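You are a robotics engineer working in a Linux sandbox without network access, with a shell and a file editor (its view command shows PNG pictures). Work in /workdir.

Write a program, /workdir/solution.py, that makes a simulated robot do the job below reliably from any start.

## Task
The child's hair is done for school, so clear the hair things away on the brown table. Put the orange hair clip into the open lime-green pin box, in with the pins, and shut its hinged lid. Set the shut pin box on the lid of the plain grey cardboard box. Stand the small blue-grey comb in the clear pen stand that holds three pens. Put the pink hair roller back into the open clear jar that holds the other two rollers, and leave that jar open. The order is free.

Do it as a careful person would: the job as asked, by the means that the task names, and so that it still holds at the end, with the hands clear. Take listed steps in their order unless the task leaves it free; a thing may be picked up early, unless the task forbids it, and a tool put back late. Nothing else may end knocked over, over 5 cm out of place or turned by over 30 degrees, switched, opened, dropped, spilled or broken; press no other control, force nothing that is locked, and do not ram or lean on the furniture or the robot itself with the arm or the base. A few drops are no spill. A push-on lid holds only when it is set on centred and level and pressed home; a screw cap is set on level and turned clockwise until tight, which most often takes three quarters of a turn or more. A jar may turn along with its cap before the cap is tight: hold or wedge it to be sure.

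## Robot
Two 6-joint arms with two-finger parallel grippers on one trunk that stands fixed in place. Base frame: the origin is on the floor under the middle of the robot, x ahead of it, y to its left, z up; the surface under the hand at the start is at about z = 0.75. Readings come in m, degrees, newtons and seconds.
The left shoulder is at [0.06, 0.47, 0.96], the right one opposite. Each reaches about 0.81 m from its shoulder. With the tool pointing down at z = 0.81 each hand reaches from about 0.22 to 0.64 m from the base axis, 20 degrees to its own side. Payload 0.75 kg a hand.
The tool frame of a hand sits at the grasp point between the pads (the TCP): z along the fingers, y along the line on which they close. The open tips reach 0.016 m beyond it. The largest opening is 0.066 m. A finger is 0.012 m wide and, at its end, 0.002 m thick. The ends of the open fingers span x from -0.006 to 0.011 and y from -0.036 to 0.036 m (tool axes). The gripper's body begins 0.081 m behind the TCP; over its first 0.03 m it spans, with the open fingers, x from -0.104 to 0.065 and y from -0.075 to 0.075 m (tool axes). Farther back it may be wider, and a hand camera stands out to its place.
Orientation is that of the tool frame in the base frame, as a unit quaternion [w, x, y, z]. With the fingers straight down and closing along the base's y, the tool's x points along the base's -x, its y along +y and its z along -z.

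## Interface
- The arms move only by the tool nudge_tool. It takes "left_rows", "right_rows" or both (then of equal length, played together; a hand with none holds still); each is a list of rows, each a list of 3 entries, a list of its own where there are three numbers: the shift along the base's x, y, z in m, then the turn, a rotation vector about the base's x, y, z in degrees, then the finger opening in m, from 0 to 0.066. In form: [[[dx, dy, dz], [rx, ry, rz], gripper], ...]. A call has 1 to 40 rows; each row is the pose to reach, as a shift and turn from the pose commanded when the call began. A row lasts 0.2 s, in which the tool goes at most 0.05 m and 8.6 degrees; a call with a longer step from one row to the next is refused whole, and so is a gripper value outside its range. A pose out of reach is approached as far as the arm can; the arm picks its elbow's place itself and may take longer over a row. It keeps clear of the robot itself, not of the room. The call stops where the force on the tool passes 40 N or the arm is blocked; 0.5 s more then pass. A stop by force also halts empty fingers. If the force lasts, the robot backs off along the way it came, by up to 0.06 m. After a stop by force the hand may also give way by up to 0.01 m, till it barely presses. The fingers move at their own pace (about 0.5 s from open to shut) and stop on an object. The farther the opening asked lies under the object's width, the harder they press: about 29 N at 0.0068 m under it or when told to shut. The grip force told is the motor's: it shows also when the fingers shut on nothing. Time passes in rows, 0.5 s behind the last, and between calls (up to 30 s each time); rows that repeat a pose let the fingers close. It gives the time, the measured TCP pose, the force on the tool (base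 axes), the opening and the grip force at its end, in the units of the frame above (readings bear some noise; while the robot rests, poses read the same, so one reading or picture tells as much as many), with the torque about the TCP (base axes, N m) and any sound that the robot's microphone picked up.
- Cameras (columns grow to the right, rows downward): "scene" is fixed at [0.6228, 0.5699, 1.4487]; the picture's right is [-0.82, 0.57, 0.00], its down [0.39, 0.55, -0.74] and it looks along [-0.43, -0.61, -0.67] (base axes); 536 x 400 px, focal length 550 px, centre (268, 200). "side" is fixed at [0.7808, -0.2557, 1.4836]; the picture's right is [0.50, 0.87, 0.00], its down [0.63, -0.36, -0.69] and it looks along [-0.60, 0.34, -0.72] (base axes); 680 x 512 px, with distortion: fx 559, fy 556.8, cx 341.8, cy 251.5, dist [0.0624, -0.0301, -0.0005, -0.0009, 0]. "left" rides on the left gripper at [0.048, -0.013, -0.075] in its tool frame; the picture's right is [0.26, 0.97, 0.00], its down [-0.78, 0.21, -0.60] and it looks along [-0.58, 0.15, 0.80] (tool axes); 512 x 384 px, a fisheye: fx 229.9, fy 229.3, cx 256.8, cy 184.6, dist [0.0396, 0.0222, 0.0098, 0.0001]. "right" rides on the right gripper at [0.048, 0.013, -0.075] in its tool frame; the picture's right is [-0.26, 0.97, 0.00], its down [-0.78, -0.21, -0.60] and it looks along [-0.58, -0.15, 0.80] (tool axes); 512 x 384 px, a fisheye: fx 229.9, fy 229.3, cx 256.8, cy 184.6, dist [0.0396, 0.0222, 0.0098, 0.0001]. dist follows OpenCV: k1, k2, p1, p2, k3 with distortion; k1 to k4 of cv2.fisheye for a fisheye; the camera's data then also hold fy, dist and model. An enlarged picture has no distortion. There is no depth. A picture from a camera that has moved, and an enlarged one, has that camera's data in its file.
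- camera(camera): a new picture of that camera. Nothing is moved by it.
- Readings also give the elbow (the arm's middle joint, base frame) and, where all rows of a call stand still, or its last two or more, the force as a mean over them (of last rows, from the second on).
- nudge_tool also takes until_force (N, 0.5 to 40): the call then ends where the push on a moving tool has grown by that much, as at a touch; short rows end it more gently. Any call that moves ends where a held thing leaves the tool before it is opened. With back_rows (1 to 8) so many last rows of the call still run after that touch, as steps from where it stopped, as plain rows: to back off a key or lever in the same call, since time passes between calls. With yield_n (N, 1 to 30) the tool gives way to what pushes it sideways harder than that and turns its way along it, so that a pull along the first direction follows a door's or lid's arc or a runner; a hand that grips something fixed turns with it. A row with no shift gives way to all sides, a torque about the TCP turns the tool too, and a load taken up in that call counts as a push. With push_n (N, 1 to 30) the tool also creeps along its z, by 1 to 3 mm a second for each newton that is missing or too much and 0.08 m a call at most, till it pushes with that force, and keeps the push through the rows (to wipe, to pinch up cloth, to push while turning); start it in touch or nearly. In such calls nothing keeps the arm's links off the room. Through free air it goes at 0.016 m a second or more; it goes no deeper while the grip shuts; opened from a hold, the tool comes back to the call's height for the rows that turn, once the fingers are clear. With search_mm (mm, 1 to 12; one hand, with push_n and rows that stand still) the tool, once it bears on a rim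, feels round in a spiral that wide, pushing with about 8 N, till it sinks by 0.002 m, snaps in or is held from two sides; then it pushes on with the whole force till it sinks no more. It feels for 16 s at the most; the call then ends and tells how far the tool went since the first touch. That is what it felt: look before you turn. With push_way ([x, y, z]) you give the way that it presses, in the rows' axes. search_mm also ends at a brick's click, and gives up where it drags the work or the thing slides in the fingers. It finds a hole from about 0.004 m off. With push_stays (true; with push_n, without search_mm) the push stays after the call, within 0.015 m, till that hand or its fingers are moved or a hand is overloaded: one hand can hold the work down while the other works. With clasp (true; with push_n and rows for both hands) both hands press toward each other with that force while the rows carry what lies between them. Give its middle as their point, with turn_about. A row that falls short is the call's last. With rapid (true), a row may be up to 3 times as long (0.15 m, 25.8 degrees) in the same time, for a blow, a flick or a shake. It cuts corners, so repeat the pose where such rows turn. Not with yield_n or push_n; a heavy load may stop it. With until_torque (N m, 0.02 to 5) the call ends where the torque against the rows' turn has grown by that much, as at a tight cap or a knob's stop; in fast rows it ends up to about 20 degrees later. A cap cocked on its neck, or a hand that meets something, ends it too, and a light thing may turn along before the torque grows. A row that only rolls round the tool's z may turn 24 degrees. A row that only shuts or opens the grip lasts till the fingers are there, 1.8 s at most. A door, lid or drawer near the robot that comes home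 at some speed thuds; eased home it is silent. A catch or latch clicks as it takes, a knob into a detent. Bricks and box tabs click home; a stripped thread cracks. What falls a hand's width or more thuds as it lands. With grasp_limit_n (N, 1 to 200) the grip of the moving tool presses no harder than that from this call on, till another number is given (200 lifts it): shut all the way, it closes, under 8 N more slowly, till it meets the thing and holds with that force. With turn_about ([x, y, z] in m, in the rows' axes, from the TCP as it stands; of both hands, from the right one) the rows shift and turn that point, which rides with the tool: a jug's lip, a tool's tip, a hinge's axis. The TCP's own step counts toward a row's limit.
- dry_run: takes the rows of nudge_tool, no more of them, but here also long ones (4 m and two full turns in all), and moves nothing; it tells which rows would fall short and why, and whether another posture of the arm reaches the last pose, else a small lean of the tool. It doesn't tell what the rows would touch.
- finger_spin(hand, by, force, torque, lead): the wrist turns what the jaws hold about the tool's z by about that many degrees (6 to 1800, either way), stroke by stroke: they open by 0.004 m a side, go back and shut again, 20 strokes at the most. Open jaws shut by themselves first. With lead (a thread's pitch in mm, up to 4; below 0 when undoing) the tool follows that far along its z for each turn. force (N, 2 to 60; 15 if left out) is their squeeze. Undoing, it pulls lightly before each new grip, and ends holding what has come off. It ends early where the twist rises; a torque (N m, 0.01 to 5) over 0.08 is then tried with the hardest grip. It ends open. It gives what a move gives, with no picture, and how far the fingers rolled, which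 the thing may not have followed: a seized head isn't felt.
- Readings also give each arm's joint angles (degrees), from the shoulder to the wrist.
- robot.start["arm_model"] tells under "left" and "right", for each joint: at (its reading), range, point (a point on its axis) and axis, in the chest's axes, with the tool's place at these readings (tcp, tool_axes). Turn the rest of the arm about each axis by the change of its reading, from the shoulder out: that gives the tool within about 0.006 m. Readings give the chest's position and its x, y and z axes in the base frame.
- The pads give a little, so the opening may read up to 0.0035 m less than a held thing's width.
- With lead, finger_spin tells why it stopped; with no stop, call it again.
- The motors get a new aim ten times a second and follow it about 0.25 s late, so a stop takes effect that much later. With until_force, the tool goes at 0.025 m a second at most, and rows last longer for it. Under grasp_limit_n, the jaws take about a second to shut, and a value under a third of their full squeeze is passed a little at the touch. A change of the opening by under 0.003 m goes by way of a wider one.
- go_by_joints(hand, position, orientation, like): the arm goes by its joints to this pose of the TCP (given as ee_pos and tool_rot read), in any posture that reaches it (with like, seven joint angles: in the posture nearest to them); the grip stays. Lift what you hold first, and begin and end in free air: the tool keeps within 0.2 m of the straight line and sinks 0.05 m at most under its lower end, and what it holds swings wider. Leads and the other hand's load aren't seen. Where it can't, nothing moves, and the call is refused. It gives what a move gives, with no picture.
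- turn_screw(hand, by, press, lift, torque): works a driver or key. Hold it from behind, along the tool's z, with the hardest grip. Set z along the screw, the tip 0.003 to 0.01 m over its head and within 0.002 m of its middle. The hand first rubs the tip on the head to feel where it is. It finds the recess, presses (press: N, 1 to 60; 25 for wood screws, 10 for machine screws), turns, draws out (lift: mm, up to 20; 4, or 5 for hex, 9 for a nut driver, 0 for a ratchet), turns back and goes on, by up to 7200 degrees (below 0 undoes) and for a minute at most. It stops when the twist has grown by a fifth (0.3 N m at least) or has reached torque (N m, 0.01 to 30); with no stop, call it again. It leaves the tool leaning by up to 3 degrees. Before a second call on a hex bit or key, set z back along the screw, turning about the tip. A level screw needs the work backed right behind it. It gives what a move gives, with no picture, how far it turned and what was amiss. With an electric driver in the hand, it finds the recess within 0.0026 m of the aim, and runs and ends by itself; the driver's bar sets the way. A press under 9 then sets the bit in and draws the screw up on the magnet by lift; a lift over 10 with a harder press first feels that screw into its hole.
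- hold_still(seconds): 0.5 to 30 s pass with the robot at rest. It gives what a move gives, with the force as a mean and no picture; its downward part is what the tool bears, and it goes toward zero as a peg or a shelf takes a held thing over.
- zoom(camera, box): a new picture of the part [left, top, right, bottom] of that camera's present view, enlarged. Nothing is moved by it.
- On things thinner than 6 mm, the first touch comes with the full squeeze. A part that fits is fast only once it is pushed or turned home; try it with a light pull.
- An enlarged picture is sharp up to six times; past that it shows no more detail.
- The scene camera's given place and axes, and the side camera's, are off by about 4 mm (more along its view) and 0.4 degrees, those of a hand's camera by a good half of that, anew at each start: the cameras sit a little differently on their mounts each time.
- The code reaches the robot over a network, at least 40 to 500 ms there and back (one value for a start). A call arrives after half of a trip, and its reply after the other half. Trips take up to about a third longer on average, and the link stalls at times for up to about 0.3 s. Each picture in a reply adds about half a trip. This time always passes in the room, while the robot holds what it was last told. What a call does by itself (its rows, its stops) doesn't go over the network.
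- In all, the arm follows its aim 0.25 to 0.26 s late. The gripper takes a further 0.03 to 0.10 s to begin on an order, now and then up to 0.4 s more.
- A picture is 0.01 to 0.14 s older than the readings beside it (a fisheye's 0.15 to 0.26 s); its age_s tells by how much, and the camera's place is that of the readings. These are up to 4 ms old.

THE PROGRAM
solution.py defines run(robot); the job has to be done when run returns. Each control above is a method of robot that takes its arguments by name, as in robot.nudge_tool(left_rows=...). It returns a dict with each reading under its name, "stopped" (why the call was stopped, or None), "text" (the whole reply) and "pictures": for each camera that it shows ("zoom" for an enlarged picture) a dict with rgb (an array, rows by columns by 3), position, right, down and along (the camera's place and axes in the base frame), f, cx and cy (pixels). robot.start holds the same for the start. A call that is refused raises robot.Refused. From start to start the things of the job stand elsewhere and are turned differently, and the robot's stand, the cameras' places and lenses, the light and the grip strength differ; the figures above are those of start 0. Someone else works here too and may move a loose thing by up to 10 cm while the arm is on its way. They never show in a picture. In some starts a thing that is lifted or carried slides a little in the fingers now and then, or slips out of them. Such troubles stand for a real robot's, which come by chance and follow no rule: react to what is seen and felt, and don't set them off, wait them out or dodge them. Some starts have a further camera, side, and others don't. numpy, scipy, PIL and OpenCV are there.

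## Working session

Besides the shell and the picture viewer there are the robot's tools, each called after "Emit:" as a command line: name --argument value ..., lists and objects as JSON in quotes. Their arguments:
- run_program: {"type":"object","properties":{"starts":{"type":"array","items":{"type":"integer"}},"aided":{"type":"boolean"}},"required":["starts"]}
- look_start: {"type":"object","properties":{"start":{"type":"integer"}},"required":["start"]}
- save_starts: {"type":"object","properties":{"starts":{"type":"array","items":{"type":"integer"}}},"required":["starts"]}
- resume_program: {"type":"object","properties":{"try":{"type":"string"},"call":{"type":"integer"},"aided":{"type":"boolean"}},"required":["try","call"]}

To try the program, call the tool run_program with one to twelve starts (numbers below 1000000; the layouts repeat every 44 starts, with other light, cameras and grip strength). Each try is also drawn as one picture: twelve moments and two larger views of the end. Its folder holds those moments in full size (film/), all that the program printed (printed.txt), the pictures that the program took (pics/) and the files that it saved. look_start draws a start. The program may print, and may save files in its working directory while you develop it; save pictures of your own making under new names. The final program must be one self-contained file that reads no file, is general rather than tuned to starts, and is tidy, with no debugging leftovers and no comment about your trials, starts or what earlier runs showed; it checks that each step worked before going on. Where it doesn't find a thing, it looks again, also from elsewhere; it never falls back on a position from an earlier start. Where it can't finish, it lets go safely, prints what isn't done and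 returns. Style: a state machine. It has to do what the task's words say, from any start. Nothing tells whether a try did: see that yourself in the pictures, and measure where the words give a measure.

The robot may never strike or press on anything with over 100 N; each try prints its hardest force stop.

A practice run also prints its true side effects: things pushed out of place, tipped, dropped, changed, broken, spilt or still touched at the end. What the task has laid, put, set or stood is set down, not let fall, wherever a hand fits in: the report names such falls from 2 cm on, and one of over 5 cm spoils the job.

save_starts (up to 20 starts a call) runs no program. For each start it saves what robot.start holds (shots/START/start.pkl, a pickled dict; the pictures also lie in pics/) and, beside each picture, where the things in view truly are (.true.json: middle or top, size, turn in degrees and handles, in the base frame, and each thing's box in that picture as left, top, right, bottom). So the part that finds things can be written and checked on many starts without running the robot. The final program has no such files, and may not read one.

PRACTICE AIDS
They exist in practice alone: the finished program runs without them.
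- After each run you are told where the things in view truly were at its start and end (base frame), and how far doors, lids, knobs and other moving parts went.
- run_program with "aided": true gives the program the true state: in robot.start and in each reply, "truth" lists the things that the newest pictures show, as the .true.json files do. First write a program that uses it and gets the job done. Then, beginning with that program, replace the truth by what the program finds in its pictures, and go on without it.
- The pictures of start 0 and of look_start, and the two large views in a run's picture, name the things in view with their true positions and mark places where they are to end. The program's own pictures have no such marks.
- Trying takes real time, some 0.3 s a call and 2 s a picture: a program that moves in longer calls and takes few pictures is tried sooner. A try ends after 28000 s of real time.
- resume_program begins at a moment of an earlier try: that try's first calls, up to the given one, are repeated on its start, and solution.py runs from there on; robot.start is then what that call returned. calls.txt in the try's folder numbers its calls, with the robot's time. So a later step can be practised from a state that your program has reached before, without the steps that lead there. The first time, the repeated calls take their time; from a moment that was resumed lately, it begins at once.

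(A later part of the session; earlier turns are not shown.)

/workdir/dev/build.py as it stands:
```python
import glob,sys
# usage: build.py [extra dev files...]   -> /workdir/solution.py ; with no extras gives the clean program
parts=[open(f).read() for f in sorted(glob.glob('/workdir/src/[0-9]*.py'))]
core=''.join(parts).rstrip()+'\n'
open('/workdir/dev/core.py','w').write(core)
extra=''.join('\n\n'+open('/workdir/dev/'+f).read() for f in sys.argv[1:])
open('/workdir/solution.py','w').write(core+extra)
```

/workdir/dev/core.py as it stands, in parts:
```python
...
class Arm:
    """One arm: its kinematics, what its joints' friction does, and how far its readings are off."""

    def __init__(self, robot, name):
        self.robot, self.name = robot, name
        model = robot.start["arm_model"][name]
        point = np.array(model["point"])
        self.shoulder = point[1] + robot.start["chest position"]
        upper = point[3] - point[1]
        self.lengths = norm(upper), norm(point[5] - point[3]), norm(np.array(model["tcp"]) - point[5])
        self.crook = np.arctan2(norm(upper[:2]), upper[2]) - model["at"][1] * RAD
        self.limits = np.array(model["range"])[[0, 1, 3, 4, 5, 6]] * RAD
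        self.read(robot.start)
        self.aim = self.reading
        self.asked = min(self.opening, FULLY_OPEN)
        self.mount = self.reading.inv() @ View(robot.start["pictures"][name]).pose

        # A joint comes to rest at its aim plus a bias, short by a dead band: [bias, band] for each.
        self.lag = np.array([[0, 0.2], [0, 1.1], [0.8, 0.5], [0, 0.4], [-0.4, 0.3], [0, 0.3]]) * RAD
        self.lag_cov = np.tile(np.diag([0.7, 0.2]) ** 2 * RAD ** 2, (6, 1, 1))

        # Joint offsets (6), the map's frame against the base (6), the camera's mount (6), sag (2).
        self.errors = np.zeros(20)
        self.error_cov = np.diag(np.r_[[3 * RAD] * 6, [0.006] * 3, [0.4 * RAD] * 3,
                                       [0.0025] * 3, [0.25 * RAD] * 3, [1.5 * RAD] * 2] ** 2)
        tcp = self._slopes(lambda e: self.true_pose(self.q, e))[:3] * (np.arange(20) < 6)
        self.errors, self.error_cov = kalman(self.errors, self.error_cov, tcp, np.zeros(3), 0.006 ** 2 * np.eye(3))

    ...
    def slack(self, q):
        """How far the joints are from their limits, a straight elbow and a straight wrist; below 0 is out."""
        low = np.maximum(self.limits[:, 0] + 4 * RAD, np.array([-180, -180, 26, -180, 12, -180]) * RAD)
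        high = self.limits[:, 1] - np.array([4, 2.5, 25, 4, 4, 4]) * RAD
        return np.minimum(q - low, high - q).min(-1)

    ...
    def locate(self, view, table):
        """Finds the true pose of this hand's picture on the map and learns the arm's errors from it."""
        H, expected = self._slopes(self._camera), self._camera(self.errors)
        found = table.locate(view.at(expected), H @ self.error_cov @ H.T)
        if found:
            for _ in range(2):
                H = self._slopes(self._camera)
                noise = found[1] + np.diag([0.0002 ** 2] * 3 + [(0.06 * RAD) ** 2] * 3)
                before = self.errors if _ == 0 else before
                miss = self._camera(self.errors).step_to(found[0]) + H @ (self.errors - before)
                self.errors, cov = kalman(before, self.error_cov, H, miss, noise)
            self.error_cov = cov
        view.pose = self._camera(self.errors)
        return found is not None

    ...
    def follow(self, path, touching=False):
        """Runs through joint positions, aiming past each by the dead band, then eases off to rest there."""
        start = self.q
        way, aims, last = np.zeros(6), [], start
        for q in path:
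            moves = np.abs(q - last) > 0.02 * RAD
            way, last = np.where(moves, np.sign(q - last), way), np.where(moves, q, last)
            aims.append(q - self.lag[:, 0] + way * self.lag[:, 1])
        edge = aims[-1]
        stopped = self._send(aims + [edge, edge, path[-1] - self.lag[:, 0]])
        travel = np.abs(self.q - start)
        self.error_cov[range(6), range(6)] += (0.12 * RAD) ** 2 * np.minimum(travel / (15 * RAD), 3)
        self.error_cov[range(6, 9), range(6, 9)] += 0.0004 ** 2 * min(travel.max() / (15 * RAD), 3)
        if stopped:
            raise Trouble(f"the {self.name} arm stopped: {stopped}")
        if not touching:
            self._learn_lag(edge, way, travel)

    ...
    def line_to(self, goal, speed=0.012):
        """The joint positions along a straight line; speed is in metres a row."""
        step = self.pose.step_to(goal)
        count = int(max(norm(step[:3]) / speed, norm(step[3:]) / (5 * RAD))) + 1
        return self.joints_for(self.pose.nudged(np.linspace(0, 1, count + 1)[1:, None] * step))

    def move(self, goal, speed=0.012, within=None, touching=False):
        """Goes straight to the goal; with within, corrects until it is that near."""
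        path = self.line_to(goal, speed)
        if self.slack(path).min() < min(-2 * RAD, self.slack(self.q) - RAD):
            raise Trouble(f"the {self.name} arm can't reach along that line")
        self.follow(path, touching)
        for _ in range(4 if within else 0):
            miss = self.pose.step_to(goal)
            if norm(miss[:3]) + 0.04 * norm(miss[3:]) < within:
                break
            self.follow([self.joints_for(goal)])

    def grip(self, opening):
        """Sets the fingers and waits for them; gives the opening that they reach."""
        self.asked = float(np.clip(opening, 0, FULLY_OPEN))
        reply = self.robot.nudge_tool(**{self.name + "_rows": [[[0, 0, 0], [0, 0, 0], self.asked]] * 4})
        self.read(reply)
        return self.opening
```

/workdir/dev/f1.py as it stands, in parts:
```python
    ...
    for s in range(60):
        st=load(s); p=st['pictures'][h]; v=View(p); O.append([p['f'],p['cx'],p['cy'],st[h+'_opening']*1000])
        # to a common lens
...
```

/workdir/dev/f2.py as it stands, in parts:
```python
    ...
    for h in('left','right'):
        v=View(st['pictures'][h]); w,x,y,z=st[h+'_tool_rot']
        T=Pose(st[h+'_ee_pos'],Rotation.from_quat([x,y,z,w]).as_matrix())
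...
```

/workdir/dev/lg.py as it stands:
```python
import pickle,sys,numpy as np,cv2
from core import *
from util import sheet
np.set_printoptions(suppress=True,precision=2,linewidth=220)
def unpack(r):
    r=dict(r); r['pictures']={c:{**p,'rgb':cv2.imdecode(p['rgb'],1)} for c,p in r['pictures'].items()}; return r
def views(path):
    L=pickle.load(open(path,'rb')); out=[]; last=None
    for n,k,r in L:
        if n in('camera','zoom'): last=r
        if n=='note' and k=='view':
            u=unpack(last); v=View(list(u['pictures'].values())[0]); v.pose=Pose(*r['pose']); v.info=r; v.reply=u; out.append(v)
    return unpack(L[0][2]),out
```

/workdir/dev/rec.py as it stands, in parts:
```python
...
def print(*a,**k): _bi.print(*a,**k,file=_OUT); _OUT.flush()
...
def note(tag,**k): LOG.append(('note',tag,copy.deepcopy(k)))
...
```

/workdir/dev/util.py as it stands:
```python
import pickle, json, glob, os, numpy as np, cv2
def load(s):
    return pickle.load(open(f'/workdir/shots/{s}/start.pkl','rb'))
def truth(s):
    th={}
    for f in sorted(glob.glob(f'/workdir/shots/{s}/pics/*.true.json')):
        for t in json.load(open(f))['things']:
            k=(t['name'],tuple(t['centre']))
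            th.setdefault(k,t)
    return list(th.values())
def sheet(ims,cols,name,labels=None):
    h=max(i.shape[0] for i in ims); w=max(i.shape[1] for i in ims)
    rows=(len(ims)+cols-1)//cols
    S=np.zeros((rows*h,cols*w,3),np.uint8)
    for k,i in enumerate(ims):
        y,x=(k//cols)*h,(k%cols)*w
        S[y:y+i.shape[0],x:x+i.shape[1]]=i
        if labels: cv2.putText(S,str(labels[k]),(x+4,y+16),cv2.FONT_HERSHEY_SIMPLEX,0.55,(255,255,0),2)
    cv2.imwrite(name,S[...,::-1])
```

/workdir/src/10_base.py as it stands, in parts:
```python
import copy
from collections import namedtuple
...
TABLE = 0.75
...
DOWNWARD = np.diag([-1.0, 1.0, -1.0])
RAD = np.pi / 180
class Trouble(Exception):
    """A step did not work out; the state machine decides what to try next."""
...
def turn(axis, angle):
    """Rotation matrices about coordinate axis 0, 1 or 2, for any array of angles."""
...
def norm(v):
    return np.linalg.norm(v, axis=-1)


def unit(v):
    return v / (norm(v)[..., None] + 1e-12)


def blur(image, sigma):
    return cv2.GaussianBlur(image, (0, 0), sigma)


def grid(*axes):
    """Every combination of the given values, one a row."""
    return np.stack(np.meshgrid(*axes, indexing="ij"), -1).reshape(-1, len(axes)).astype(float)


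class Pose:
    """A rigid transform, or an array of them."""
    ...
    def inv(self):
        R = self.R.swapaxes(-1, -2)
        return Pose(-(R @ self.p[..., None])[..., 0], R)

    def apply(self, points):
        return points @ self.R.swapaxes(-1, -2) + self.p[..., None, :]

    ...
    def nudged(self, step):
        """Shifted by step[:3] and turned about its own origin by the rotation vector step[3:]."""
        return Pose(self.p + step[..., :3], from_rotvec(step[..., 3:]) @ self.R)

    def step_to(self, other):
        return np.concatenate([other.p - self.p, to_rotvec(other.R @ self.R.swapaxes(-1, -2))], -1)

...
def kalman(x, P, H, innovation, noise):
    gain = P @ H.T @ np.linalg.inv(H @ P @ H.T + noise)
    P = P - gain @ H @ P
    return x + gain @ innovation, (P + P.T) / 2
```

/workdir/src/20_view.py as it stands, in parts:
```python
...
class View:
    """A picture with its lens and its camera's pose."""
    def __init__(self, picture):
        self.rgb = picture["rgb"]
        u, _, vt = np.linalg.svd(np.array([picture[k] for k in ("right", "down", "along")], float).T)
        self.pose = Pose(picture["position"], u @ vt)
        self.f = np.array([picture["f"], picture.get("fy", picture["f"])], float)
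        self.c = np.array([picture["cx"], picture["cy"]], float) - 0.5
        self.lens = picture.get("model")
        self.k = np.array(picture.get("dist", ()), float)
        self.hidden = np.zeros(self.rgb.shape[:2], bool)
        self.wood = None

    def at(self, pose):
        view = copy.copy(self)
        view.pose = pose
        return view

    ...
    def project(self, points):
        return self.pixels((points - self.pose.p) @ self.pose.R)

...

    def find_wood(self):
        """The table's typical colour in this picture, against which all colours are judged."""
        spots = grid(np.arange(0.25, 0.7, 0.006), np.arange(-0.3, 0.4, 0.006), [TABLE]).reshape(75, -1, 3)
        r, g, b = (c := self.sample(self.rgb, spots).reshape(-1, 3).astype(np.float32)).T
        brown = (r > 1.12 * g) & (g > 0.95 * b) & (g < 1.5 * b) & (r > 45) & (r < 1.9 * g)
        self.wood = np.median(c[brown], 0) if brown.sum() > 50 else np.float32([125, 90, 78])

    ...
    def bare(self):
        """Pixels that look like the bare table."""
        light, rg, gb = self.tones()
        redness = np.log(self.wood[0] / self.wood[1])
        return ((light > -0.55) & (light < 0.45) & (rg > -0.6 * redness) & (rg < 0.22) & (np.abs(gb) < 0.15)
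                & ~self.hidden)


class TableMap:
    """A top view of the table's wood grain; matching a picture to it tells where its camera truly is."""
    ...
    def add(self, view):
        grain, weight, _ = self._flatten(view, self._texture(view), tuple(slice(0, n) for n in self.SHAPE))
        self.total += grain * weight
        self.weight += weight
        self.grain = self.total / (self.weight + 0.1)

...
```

View /workdir/v/a.png

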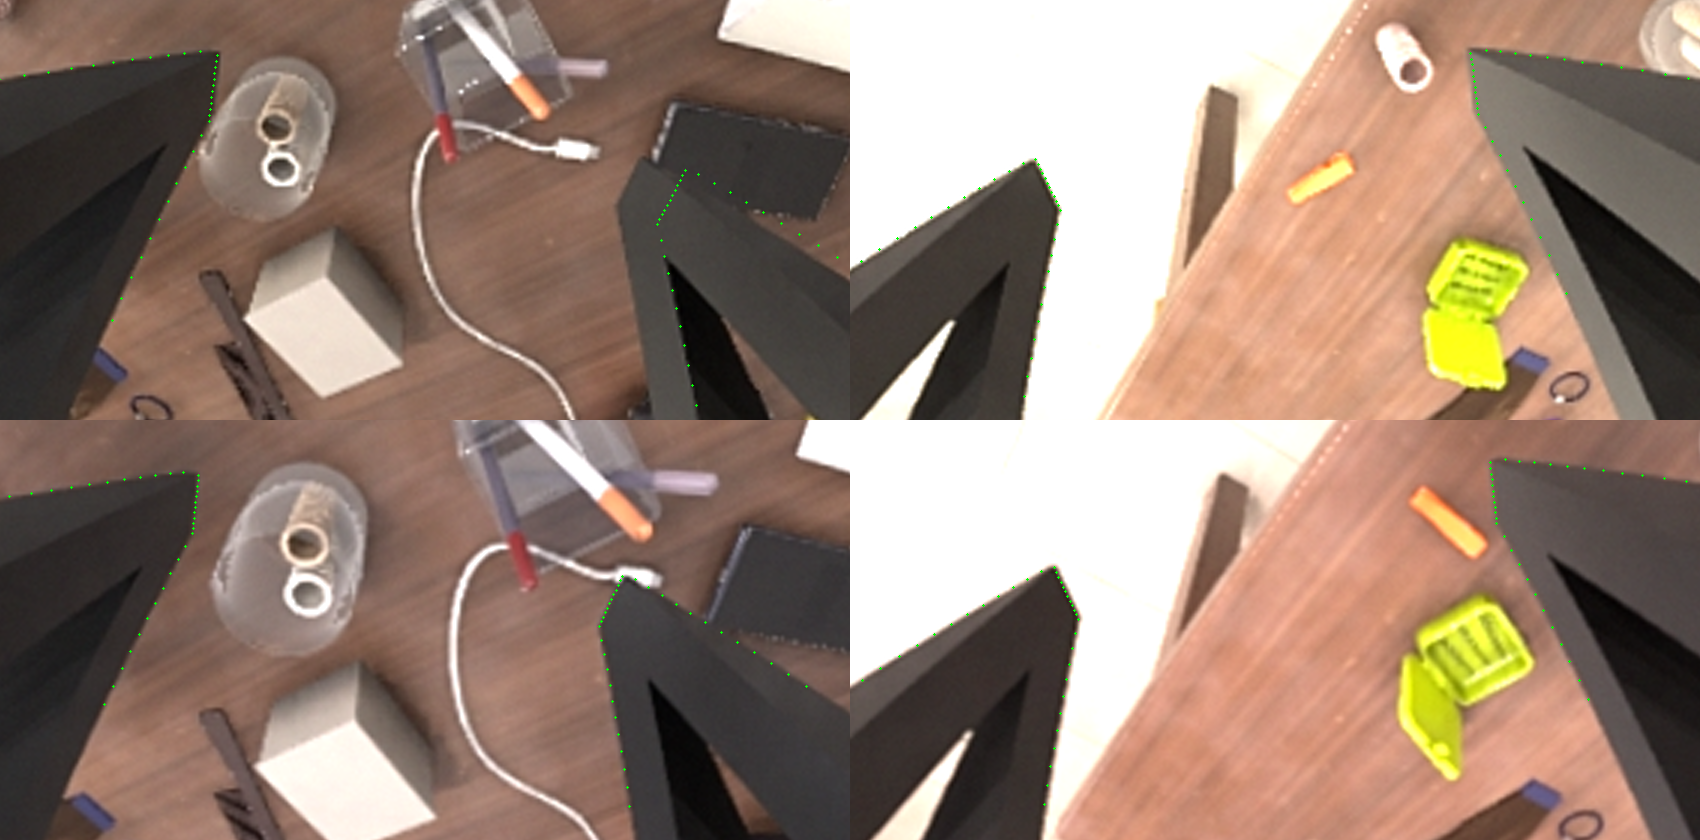

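```bash
cd /workdir; python3 - <<'EOF'
import re
s=open('src/20_view.py').read()
s=s.replace('''    def find_wood(self):''','''    def hide(self, points):
        """Marks the outline of these points as covered."""
        px = self.project(points[(points - self.pose.p) @ self.pose.R[:, 2] > 0.002])
        if len(px) > 2:
            cv2.fillConvexPoly(self.hidden, cv2.convexHull(np.int32(np.clip(px, -3000, 3000))), 1)

    def find_wood(self):''')
s=s.replace("self.hidden = np.zeros(self.rgb.shape[:2], bool)","self.hidden = np.zeros(self.rgb.shape[:2], np.uint8)")
s=s.replace("& ~self.hidden)","& (self.hidden == 0))")
open('src/20_view.py','w').write(s)
EOF
cat > src/30_arm.py <<'EOF'
# ---------------------------------------------------------------- arms

# A hand's frame has the tool's axes and its origin midway between the fingertips.
TIPS = Pose([0.003, 0, 0.016])
FULLY_OPEN = 0.066

# A finger by distance from its tip: half its width, and its inner and outer face beyond half the opening.
FINGER = np.array([[0.0, 0.0052, 0.0, 0.0023], [0.01, 0.0083, 0.0007, 0.007], [0.03, 0.0145, 0.002, 0.0165],
                   [0.05, 0.0205, 0.003, 0.025], [0.062, 0.026, 0.003, 0.027], [0.1, 0.026, 0.003, 0.027]])
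TIP_OUTLINE = np.array([[0.0109, 0.0166, -0.03], [0.0052, 0.0023, 0], [0.0052, 0, 0], [-0.0045, 0, 0],
                        [-0.0147, 0.0027, -0.03]])


class Arm:
    """One arm: its kinematics, what its joints' friction does, and how far its readings are off."""

    def __init__(self, robot, name):
        self.robot, self.name = robot, name
        model = robot.start["arm_model"][name]
        point = np.array(model["point"])
        self.shoulder = point[1] + robot.start["chest position"]
        upper = point[3] - point[1]
        self.lengths = norm(upper), norm(point[5] - point[3]), norm(np.array(model["tcp"]) - point[5])
        self.crook = np.arctan2(norm(upper[:2]), upper[2]) - model["at"][1] * RAD
        self.limits = np.array(model["range"])[[0, 1, 3, 4, 5, 6]] * RAD
        self.read(robot.start)
        self.aim = self.reading
        self.asked = min(self.opening, FULLY_OPEN)
        self.mount = (self.reading @ TIPS).inv() @ View(robot.start["pictures"][name]).pose

        # Friction: a joint's aim leads it the way it last moved, and must cross a dead band to turn it round.
        self.lead, self.way = np.zeros(6), np.zeros(6)
        self.band = np.array([0.12, 1.0, 0.3, 0.12, 0.15, 0.12]) * RAD

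        # Joint offsets (6), the map's frame against the base (6), the camera's mount (6), sag (2).
        self.errors = np.zeros(20)
        self.error_cov = np.diag(np.r_[[3 * RAD] * 6, [0.006] * 3, [0.4 * RAD] * 3,
                                       [0.0025] * 3, [0.25 * RAD] * 3, [1.5 * RAD] * 2] ** 2)
        tcp = self._slopes(lambda e: self.true_pose(self.q, e))[:3] * (np.arange(20) < 6)
        self.errors, self.error_cov = kalman(self.errors, self.error_cov, tcp, np.zeros(3), 0.006 ** 2 * np.eye(3))

    def read(self, reply):
        w, x, y, z = reply[self.name + "_tool_rot"]
        self.reading = Pose(reply[self.name + "_ee_pos"], Rotation.from_quat([x, y, z, w]).as_matrix())
        self.q = self.inverse(self.reading)
        self.opening = reply[self.name + "_opening"]

    # Kinematics of the TCP, in the robot's own frame.

    def _links(self, q):
        swing = turn(2, q[..., 0])
        upper, fore = swing @ turn(1, q[..., 1] + self.crook), swing @ turn(1, q[..., 1] + q[..., 2])
        return upper, fore, fore @ turn(2, q[..., 3]) @ turn(1, q[..., 4]) @ turn(2, q[..., 5])

    def forward(self, q):
        links = self._links(q)
        return Pose(self.shoulder + sum(n * M[..., 2] for n, M in zip(self.lengths, links)), links[2])

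    def skeleton(self, q):
        """Shoulder, elbow, wrist and TCP."""
        steps = [n * M[..., 2] for n, M in zip(self.lengths, self._links(q))]
        return self.shoulder + np.cumsum(np.stack([0 * steps[0]] + steps, -2), -2)

    def inverse(self, pose):
        a, b, c = self.lengths
        wrist = pose.p - c * pose.R[..., 2] - self.shoulder
        bend = np.arccos(np.clip((norm(wrist) ** 2 - a * a - b * b) / (2 * a * b), -1, 1))
        lean = np.arctan2(norm(wrist[..., :2]), wrist[..., 2]) - np.arctan2(b * np.sin(bend), a + b * np.cos(bend))
        swing = np.arctan2(wrist[..., 1], wrist[..., 0])
        W = (turn(2, swing) @ turn(1, lean + bend)).swapaxes(-1, -2) @ pose.R
        return np.stack([swing, lean - self.crook, bend + self.crook, np.arctan2(W[..., 1, 2], W[..., 0, 2]),
                         np.arccos(np.clip(W[..., 2, 2], -1, 1)), np.arctan2(W[..., 2, 1], -W[..., 2, 0])], -1)

    def slack(self, q):
        """How far the joints are from their limits, a straight elbow and a straight wrist; below 0 is out."""
        low = np.maximum(self.limits[:, 0] + 4 * RAD, np.array([-180, -180, 26, -180, 12, -180]) * RAD)
        high = self.limits[:, 1] - np.array([4, 2.5, 25, 4, 4, 4]) * RAD
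        return np.minimum(q - low, high - q).min(-1)

    # The hand's true pose, in the map's frame.

    def _offsets(self, q, errors):
        upper, fore = np.sin(q[..., 1] + self.crook), np.sin(q[..., 1] + q[..., 2])
        offsets = np.zeros(q.shape) + errors[:6]
        offsets[..., 1] += errors[18] * (upper + 0.6 * fore - 1)
        offsets[..., 2] += errors[19] * (fore - 0.9)
        return offsets

    @staticmethod
    def _map_frame(errors):
        middle = Pose([0.45, 0, TABLE])
        return middle.nudged(errors[6:12]) @ middle.inv()

    def true_pose(self, q, errors=None):
        errors = self.errors if errors is None else errors
        return self._map_frame(errors) @ self.forward(q + self._offsets(q, errors)) @ TIPS

    def joints_for(self, pose):
        q = self.inverse(self._map_frame(self.errors).inv() @ pose @ TIPS.inv())
        return q - self._offsets(q, self.errors)

    @property
    def pose(self):
        return self.true_pose(self.q)

    def lens_pose(self, errors=None):
        """The camera's pose in the hand's frame."""
        return self.mount.nudged((self.errors if errors is None else errors)[12:18])

    def _camera(self, errors):
        return self.true_pose(self.q, errors) @ self.lens_pose(errors)

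    def _slopes(self, pose_of):
        here = pose_of(self.errors)
        return np.array([here.step_to(pose_of(self.errors + e)) for e in 1e-5 * np.eye(20)]).T / 1e-5

    def hide_in(self, view):
        """Marks what this arm covers in a fixed camera's picture."""
        joints, cube = self.skeleton(self.q), grid(*[[-1, 1]] * 3)
        for a, b in zip(joints[:2], joints[1:]):
            view.hide(np.vstack([a + 0.05 * cube, b + 0.05 * cube]))
        view.hide(self.pose.apply(np.vstack([cube * [0.085, 0.075, 0.05] + [-0.03, 0, -0.15],
                                             cube * [0.015, 0.045, 0.005], cube * 0.04 + [0, 0, -0.22]])))

    def hide_fingers(self, view):
        """Marks what the fingers and their rail cover in this hand's own picture."""
        own = view.at(self.lens_pose())
        back, half, inner, outer = np.array([np.interp(np.arange(0, 0.1, 0.005), FINGER[:, 0], c) for c in FINGER.T])
        for side in (-1, 1):
            own.hide(np.vstack([np.stack([x * (half + 0.0007), side * (self.opening / 2 + y), 0.0007 - back], -1)
                                for x in (-1, 1) for y in (inner - 0.0007, outer + 0.0007)]))
        rows, columns = np.indices(view.hidden.shape)
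        view.hidden[(rows > 0.8 * len(rows)) | (np.hypot(columns - view.c[0], rows - view.c[1]) > 1.1 * view.f[0])] = 1

    def find_fingertips(self, views):
        """Learns how the camera sits on its mount from the outline of the fully open fingers."""
        red, _, blue = np.mean([v.rgb for v in views], 0, dtype=np.float32).transpose(2, 0, 1)
        backdrop = blur(np.minimum(red + 1.5 * np.abs(red - blue), 190), 0.7)
        own, shift = views[0].at(self.lens_pose()), np.zeros(3)
        for span, count in ((0.007, 19), (0.001, 7), (0.0003, 7)):
            shifts = shift + grid(*[np.linspace(-span, span, count)] * 3)
            contrast = 0
            for side, (start, points) in itertools.product((1, -1), ((0, 16), (2, 6), (3, 16))):
                ends = (TIP_OUTLINE[start:start + 2] + [0, FULLY_OPEN / 2, 0]) * [1, side, 1]
                px = np.float32(own.project(np.linspace(*ends, points + 2)[1:-1] - shifts[:, None]))
                out = np.float32(side * unit(px[:, -1:] - px[:, :1])[..., ::-1] * [-1, 1])
                outside, inside = (cv2.remap(backdrop, px + s * out, None, cv2.INTER_LINEAR) for s in (1, -1))
                contrast = contrast + (outside - inside).sum(1)
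            shift = shifts[contrast.argmax()]
        H = self._slopes(lambda e: self.lens_pose(e).inv())[:3]
        self.errors, self.error_cov = kalman(self.errors, self.error_cov, H, -shift @ own.pose.R,
                                             0.0004 ** 2 * np.eye(3))

    def locate(self, view, table):
        """Finds the true pose of this hand's picture on the map and learns the arm's errors from it."""
        self.hide_fingers(view)
        H, before = self._slopes(self._camera), self.errors
        found = table.locate(view.at(self._camera(before)), H @ self.error_cov @ H.T)
        if found:
            noise = found[1] + np.diag([0.0002 ** 2] * 3 + [(0.06 * RAD) ** 2] * 3)
            for _ in range(2):
                H = self._slopes(self._camera)
                miss = self._camera(self.errors).step_to(found[0]) + H @ (self.errors - before)
                self.errors, cov = kalman(before, self.error_cov, H, miss, noise)
            self.error_cov = cov
        view.pose = self._camera(self.errors)
        return found is not None

    # Moving.

    def _send(self, aims, **options):
        """Plays the joints' aims as rows, in as many calls as that takes; gives why it stopped, if it did."""
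        poses = self.forward(np.array(aims))
        index = 0
        while index < len(poses):
            rows, last = [], np.zeros(6)
            while index < len(poses) and len(rows) < 36 and norm(last[3:]) < 110 * RAD:
                step = self.aim.step_to(poses[index])
                parts = int(max(norm(step[:3] - last[:3]) / 0.048, norm(step[3:] - last[3:]) / (8.2 * RAD))) + 1
                rows += list(np.linspace(last, step, parts + 1)[1:])
                last, index = step, index + 1
            rows = [[r[:3].tolist(), (r[3:] / RAD).tolist(), self.asked] for r in rows]
            reply = self.robot.nudge_tool(**{self.name + "_rows": rows}, **options)
            self.read(reply)
            self.aim = poses[index - 1]
            if reply["stopped"]:
                return reply["stopped"]
        return None

    def follow(self, path, touching=False):
        """Runs through joint positions, with the aims leading by as much as friction holds the joints back."""
        start = self.q
        way, last, aims = self.way, start, []
        for q in path:
            moves = np.abs(q - last) > 0.05 * RAD
            way, last = np.where(moves, np.sign(q - last), way), np.where(moves, q, last)
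            aims.append(q + self.lead + (way - self.way) * self.band)
        stopped = self._send(aims)
        travel = np.abs(self.q - start)
        self.error_cov[range(6), range(6)] += (0.12 * RAD) ** 2 * np.minimum(travel / (15 * RAD), 3)
        self.error_cov[range(6, 9), range(6, 9)] += 0.0004 ** 2 * min(travel.max() / (15 * RAD), 3)
        if stopped:
            self.aim, self.lead, self.way = self.reading, np.zeros(6), np.zeros(6)
            raise Trouble(f"the {self.name} arm stopped: {stopped}")
        self.way, self.lead = way, aims[-1] - (path[-1] if touching else self.q)

    def line_to(self, goal, speed=0.012):
        """The joint positions along a straight line; speed is in metres a row."""
        step = self.pose.step_to(goal)
        count = int(max(norm(step[:3]) / speed, norm(step[3:]) / (5 * RAD))) + 1
        return self.joints_for(self.pose.nudged(np.linspace(0, 1, count + 1)[1:, None] * step))

    def move(self, goal, speed=0.012, within=None, touching=False):
        """Goes straight to the goal; with within, corrects until it is that near, height counting half."""
        path = self.line_to(goal, speed)
        if self.slack(path).min() < min(-2 * RAD, self.slack(self.q) - RAD):
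            raise Trouble(f"the {self.name} arm can't reach along that line")
        self.follow(path, touching)
        for _ in range(4 if within else 0):
            if norm((goal.p - self.pose.p) * [1, 1, 0.5]) < within:
                break
            self.follow(self.line_to(goal, 0.002))

    def grip(self, opening):
        """Sets the fingers and waits for them; gives the opening that they reach."""
        self.asked = float(np.clip(opening, 0, FULLY_OPEN))
        reply = self.robot.nudge_tool(**{self.name + "_rows": [[[0, 0, 0], [0, 0, 0], self.asked]] * 4})
        self.read(reply)
        return self.opening

EOF
sed -i 's/^import copy$/import copy\nimport itertools/' src/10_base.py
cat > dev/x_collect.py <<'EOF'
def aim_at(arm,X,height,tilts=(0,10,20,30,40,50),yaw=0,ahead=0.0):
    for t in tilts:
        az=np.arctan2(*(X[:2]-arm.shoulder[:2])[::-1])
        R=turn(2,az)@turn(1,-t*RAD)@turn(2,yaw)@DOWNWARD
        P=Pose(X-R[:,2]*height+R[:,0]*ahead,R)
        if arm.slack(arm.joints_for(P))>2*RAD: return P
def goto(arm,P,fine=False):
    q=arm.joints_for(P); n=int(max(np.abs(q-arm.q).max()/(6*RAD),1))+1
    w0=arm.way.copy(); q0=arm.q.copy()
    if fine: arm.move(P)
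    else: arm.follow(np.linspace(arm.q,q,n+1)[1:])
    print('  goto',arm.name,(arm.pose.p-P.p)*1e3,'rev',(arm.way-w0)/2,'dq',(q-q0)/RAD,'miss',(arm.q-q)/RAD*10)
def run(robot):
    arms={h:Arm(robot,h) for h in('left','right')}
    table=TableMap(); T={}
    for t in robot.start['truth']:
        if t['name']=='hair roller' and t['foot_top_z'][0]>0.752: continue
        T[t['name']]=np.array(t['centre'])
    park={h:Pose([0.28,0.47*s,1.03],DOWNWARD) for h,s in(('left',1),('right',-1))}
    def fixed(p,name):
        v=View(p)
        for a in arms.values(): a.hide_in(v)
        if name=='side':
            f=table.locate(v,np.diag([0.007**2]*3+[(0.6*RAD)**2]*3)); print('side',table.match,f and v.pose.step_to(f[0])*[1e3,1e3,1e3,57,57,57])
            if not f: return
            v.pose=f[0]
        table.add(v); note('view',name=name,pose=(v.pose.p,v.pose.R),hidden=np.packbits(v.hidden))
    fixed(robot.camera(camera='scene')['pictures']['scene'],'scene')
    for h in arms: goto(arms[h],park[h])
    for c in('scene','side'):
        if c in robot.start['pictures']: fixed(robot.camera(camera=c)['pictures'][c],c)
    def look(a,name,add=False):
        r=robot.camera(camera=a.name); a.read(r); v=View(r['pictures'][a.name]); before=a.pose; t0=_time.time()
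        ok=a.locate(v,table); d=before.step_to(a.pose)
        print('look',a.name,name,ok,'%.2f'%table.match,d[:3]*1000,d[3:]/RAD,'%.1fs'%(_time.time()-t0))
        note('view',name=name,hand=a.name,pose=(v.pose.p,v.pose.R),tool=(a.pose.p,a.pose.R),ok=ok,hidden=np.packbits(v.hidden))
        if ok and add: table.add(v)
        return v
    for h,s,things in (('right',-1,('pin box','orange hair clip','hair roller')),('left',1,('fine comb','roller jar','pen stand','gift box lid'))):
        a=arms[h]; V=[View(robot.start['pictures'][h])]
        for x,y,yaw in ((0.25,0.12,0),(0.45,0.27,-75)):
            goto(a,Pose([x,s*y,0.99],turn(2,s*yaw*RAD)@DOWNWARD)); V.append(look(a,'survey',True))
        a.find_fingertips(V); print('mount',a.errors[12:15]*1e3)
        for n in things:
            if n not in T: continue
            X=T[n].copy(); X[2]={'pin box':0.77,'hair roller':0.81,'roller jar':0.84,'pen stand':0.85}.get(n,X[2])
            P=aim_at(a,X,0.15); 
            if P is None: continue
            goto(a,P); 
            if n in('pen stand','roller jar'):
                for yw in (-60,60): goto(a,aim_at(a,X,0.075,yaw=yw*RAD,ahead=0.015)); look(a,n)
            else:
                goto(a,aim_at(a,X,0.09,ahead=0.01),True); look(a,n)
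            goto(a,P,n not in('pen stand','roller jar'))
        print(h,'errors',a.errors[:6]/RAD,a.errors[6:9]*1e3,a.errors[9:12]/RAD,a.errors[12:15]*1e3,a.errors[18:]/RAD)
        goto(a,park[h])
EOF
python3 dev/build.py x_collect.py rec.py; cd dev; python3 -c "
from lg import *
from util import load
class R: pass
out=[];ims=[]
for s in range(0,30):
    rb=R(); rb.start=load(s)
    for h in('left','right'):
        a=Arm(rb,h); v=View(rb.start['pictures'][h]); a.find_fingertips([v]); out.append(a.errors[12:15]*1e3)
        if s in(3,4):
            a.hide_fingers(v); im=v.rgb.copy(); im[cv2.Canny(v.hidden*255,50,100)>0]=(0,255,0); ims.append(im)
            if h=='left':
                v=View(rb.start['pictures']['scene']); a.hide_in(v); Arm(rb,'right').hide_in(v); im=v.rgb.copy(); im[cv2.Canny(v.hidden*255,50,100)>0]=(0,255,0); ims.append(im)
out=np.array(out); print(out.mean(0),out.std(0),np.abs(out).max(0))
sheet(ims,3,'/workdir/v/a.png')
"
```

```text
[-0.11  0.1   0.22] [1.96 1.15 2.24] [4.52 2.96 4.97]
```

View /workdir/v/a.png

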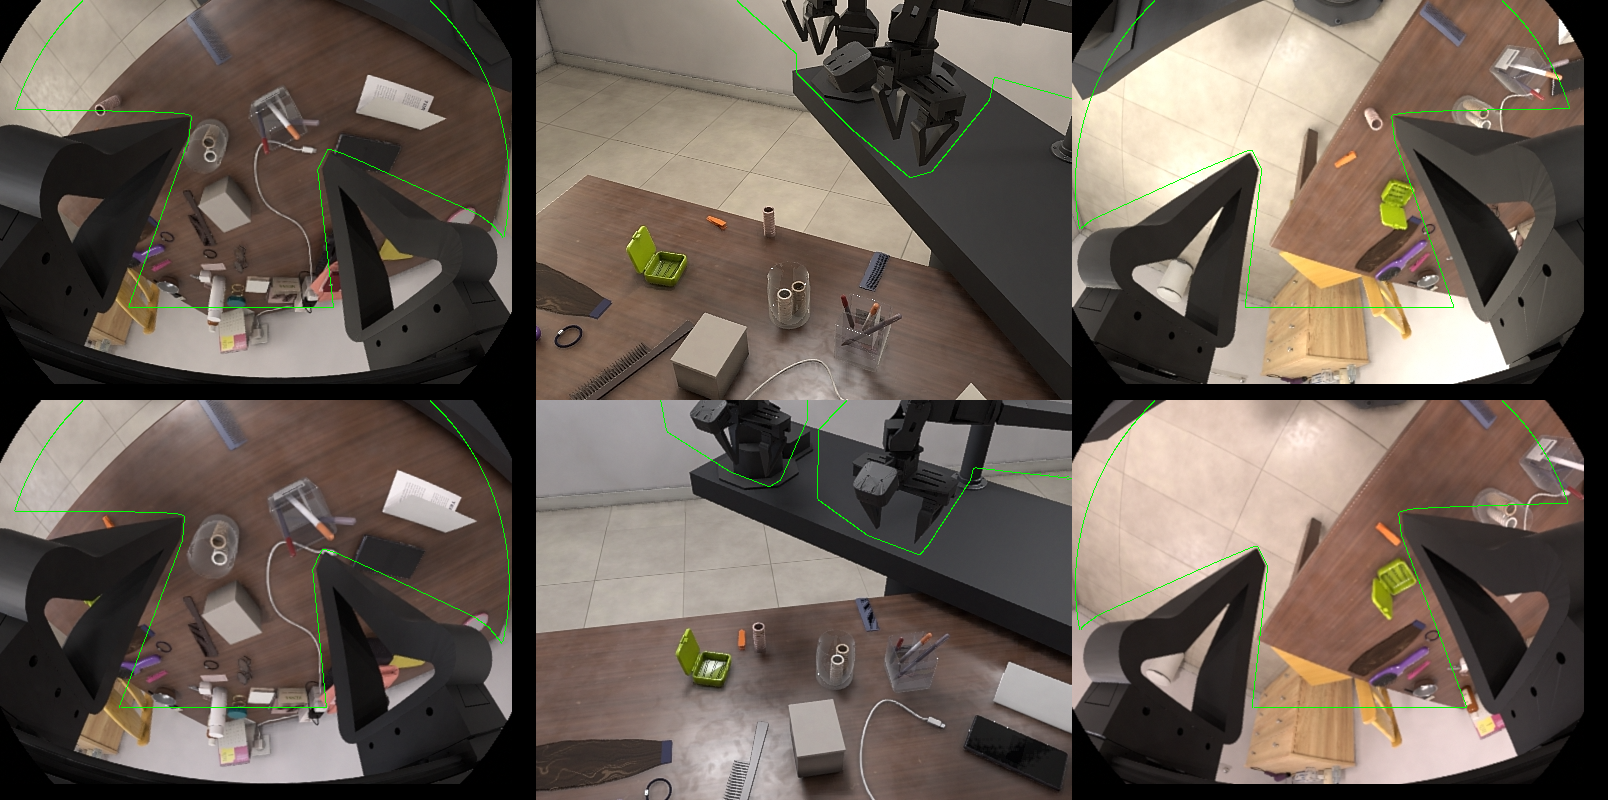

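```bash
cd /workdir; python3 - <<'EOF'
s=open('src/30_arm.py').read()
s=s.replace('''            own.hide(np.vstack([np.stack([x * (half + 0.0007), side * (self.opening / 2 + y), 0.0007 - back], -1)
                                for x in (-1, 1) for y in (inner - 0.0007, outer + 0.0007)]))''','''            own.hide(np.vstack([np.stack([s * (x + 0.0004), side * (self.opening / 2 + y), 0.0004 - back], -1)
                                for s in (-1, 1) for x, y in ((half, inner), (0.003 + 0.55 * half, outer))]))''')
open('src/30_arm.py','w').write(s)
EOF
python3 dev/build.py x_collect.py rec.py
```

```text
(no output)
```

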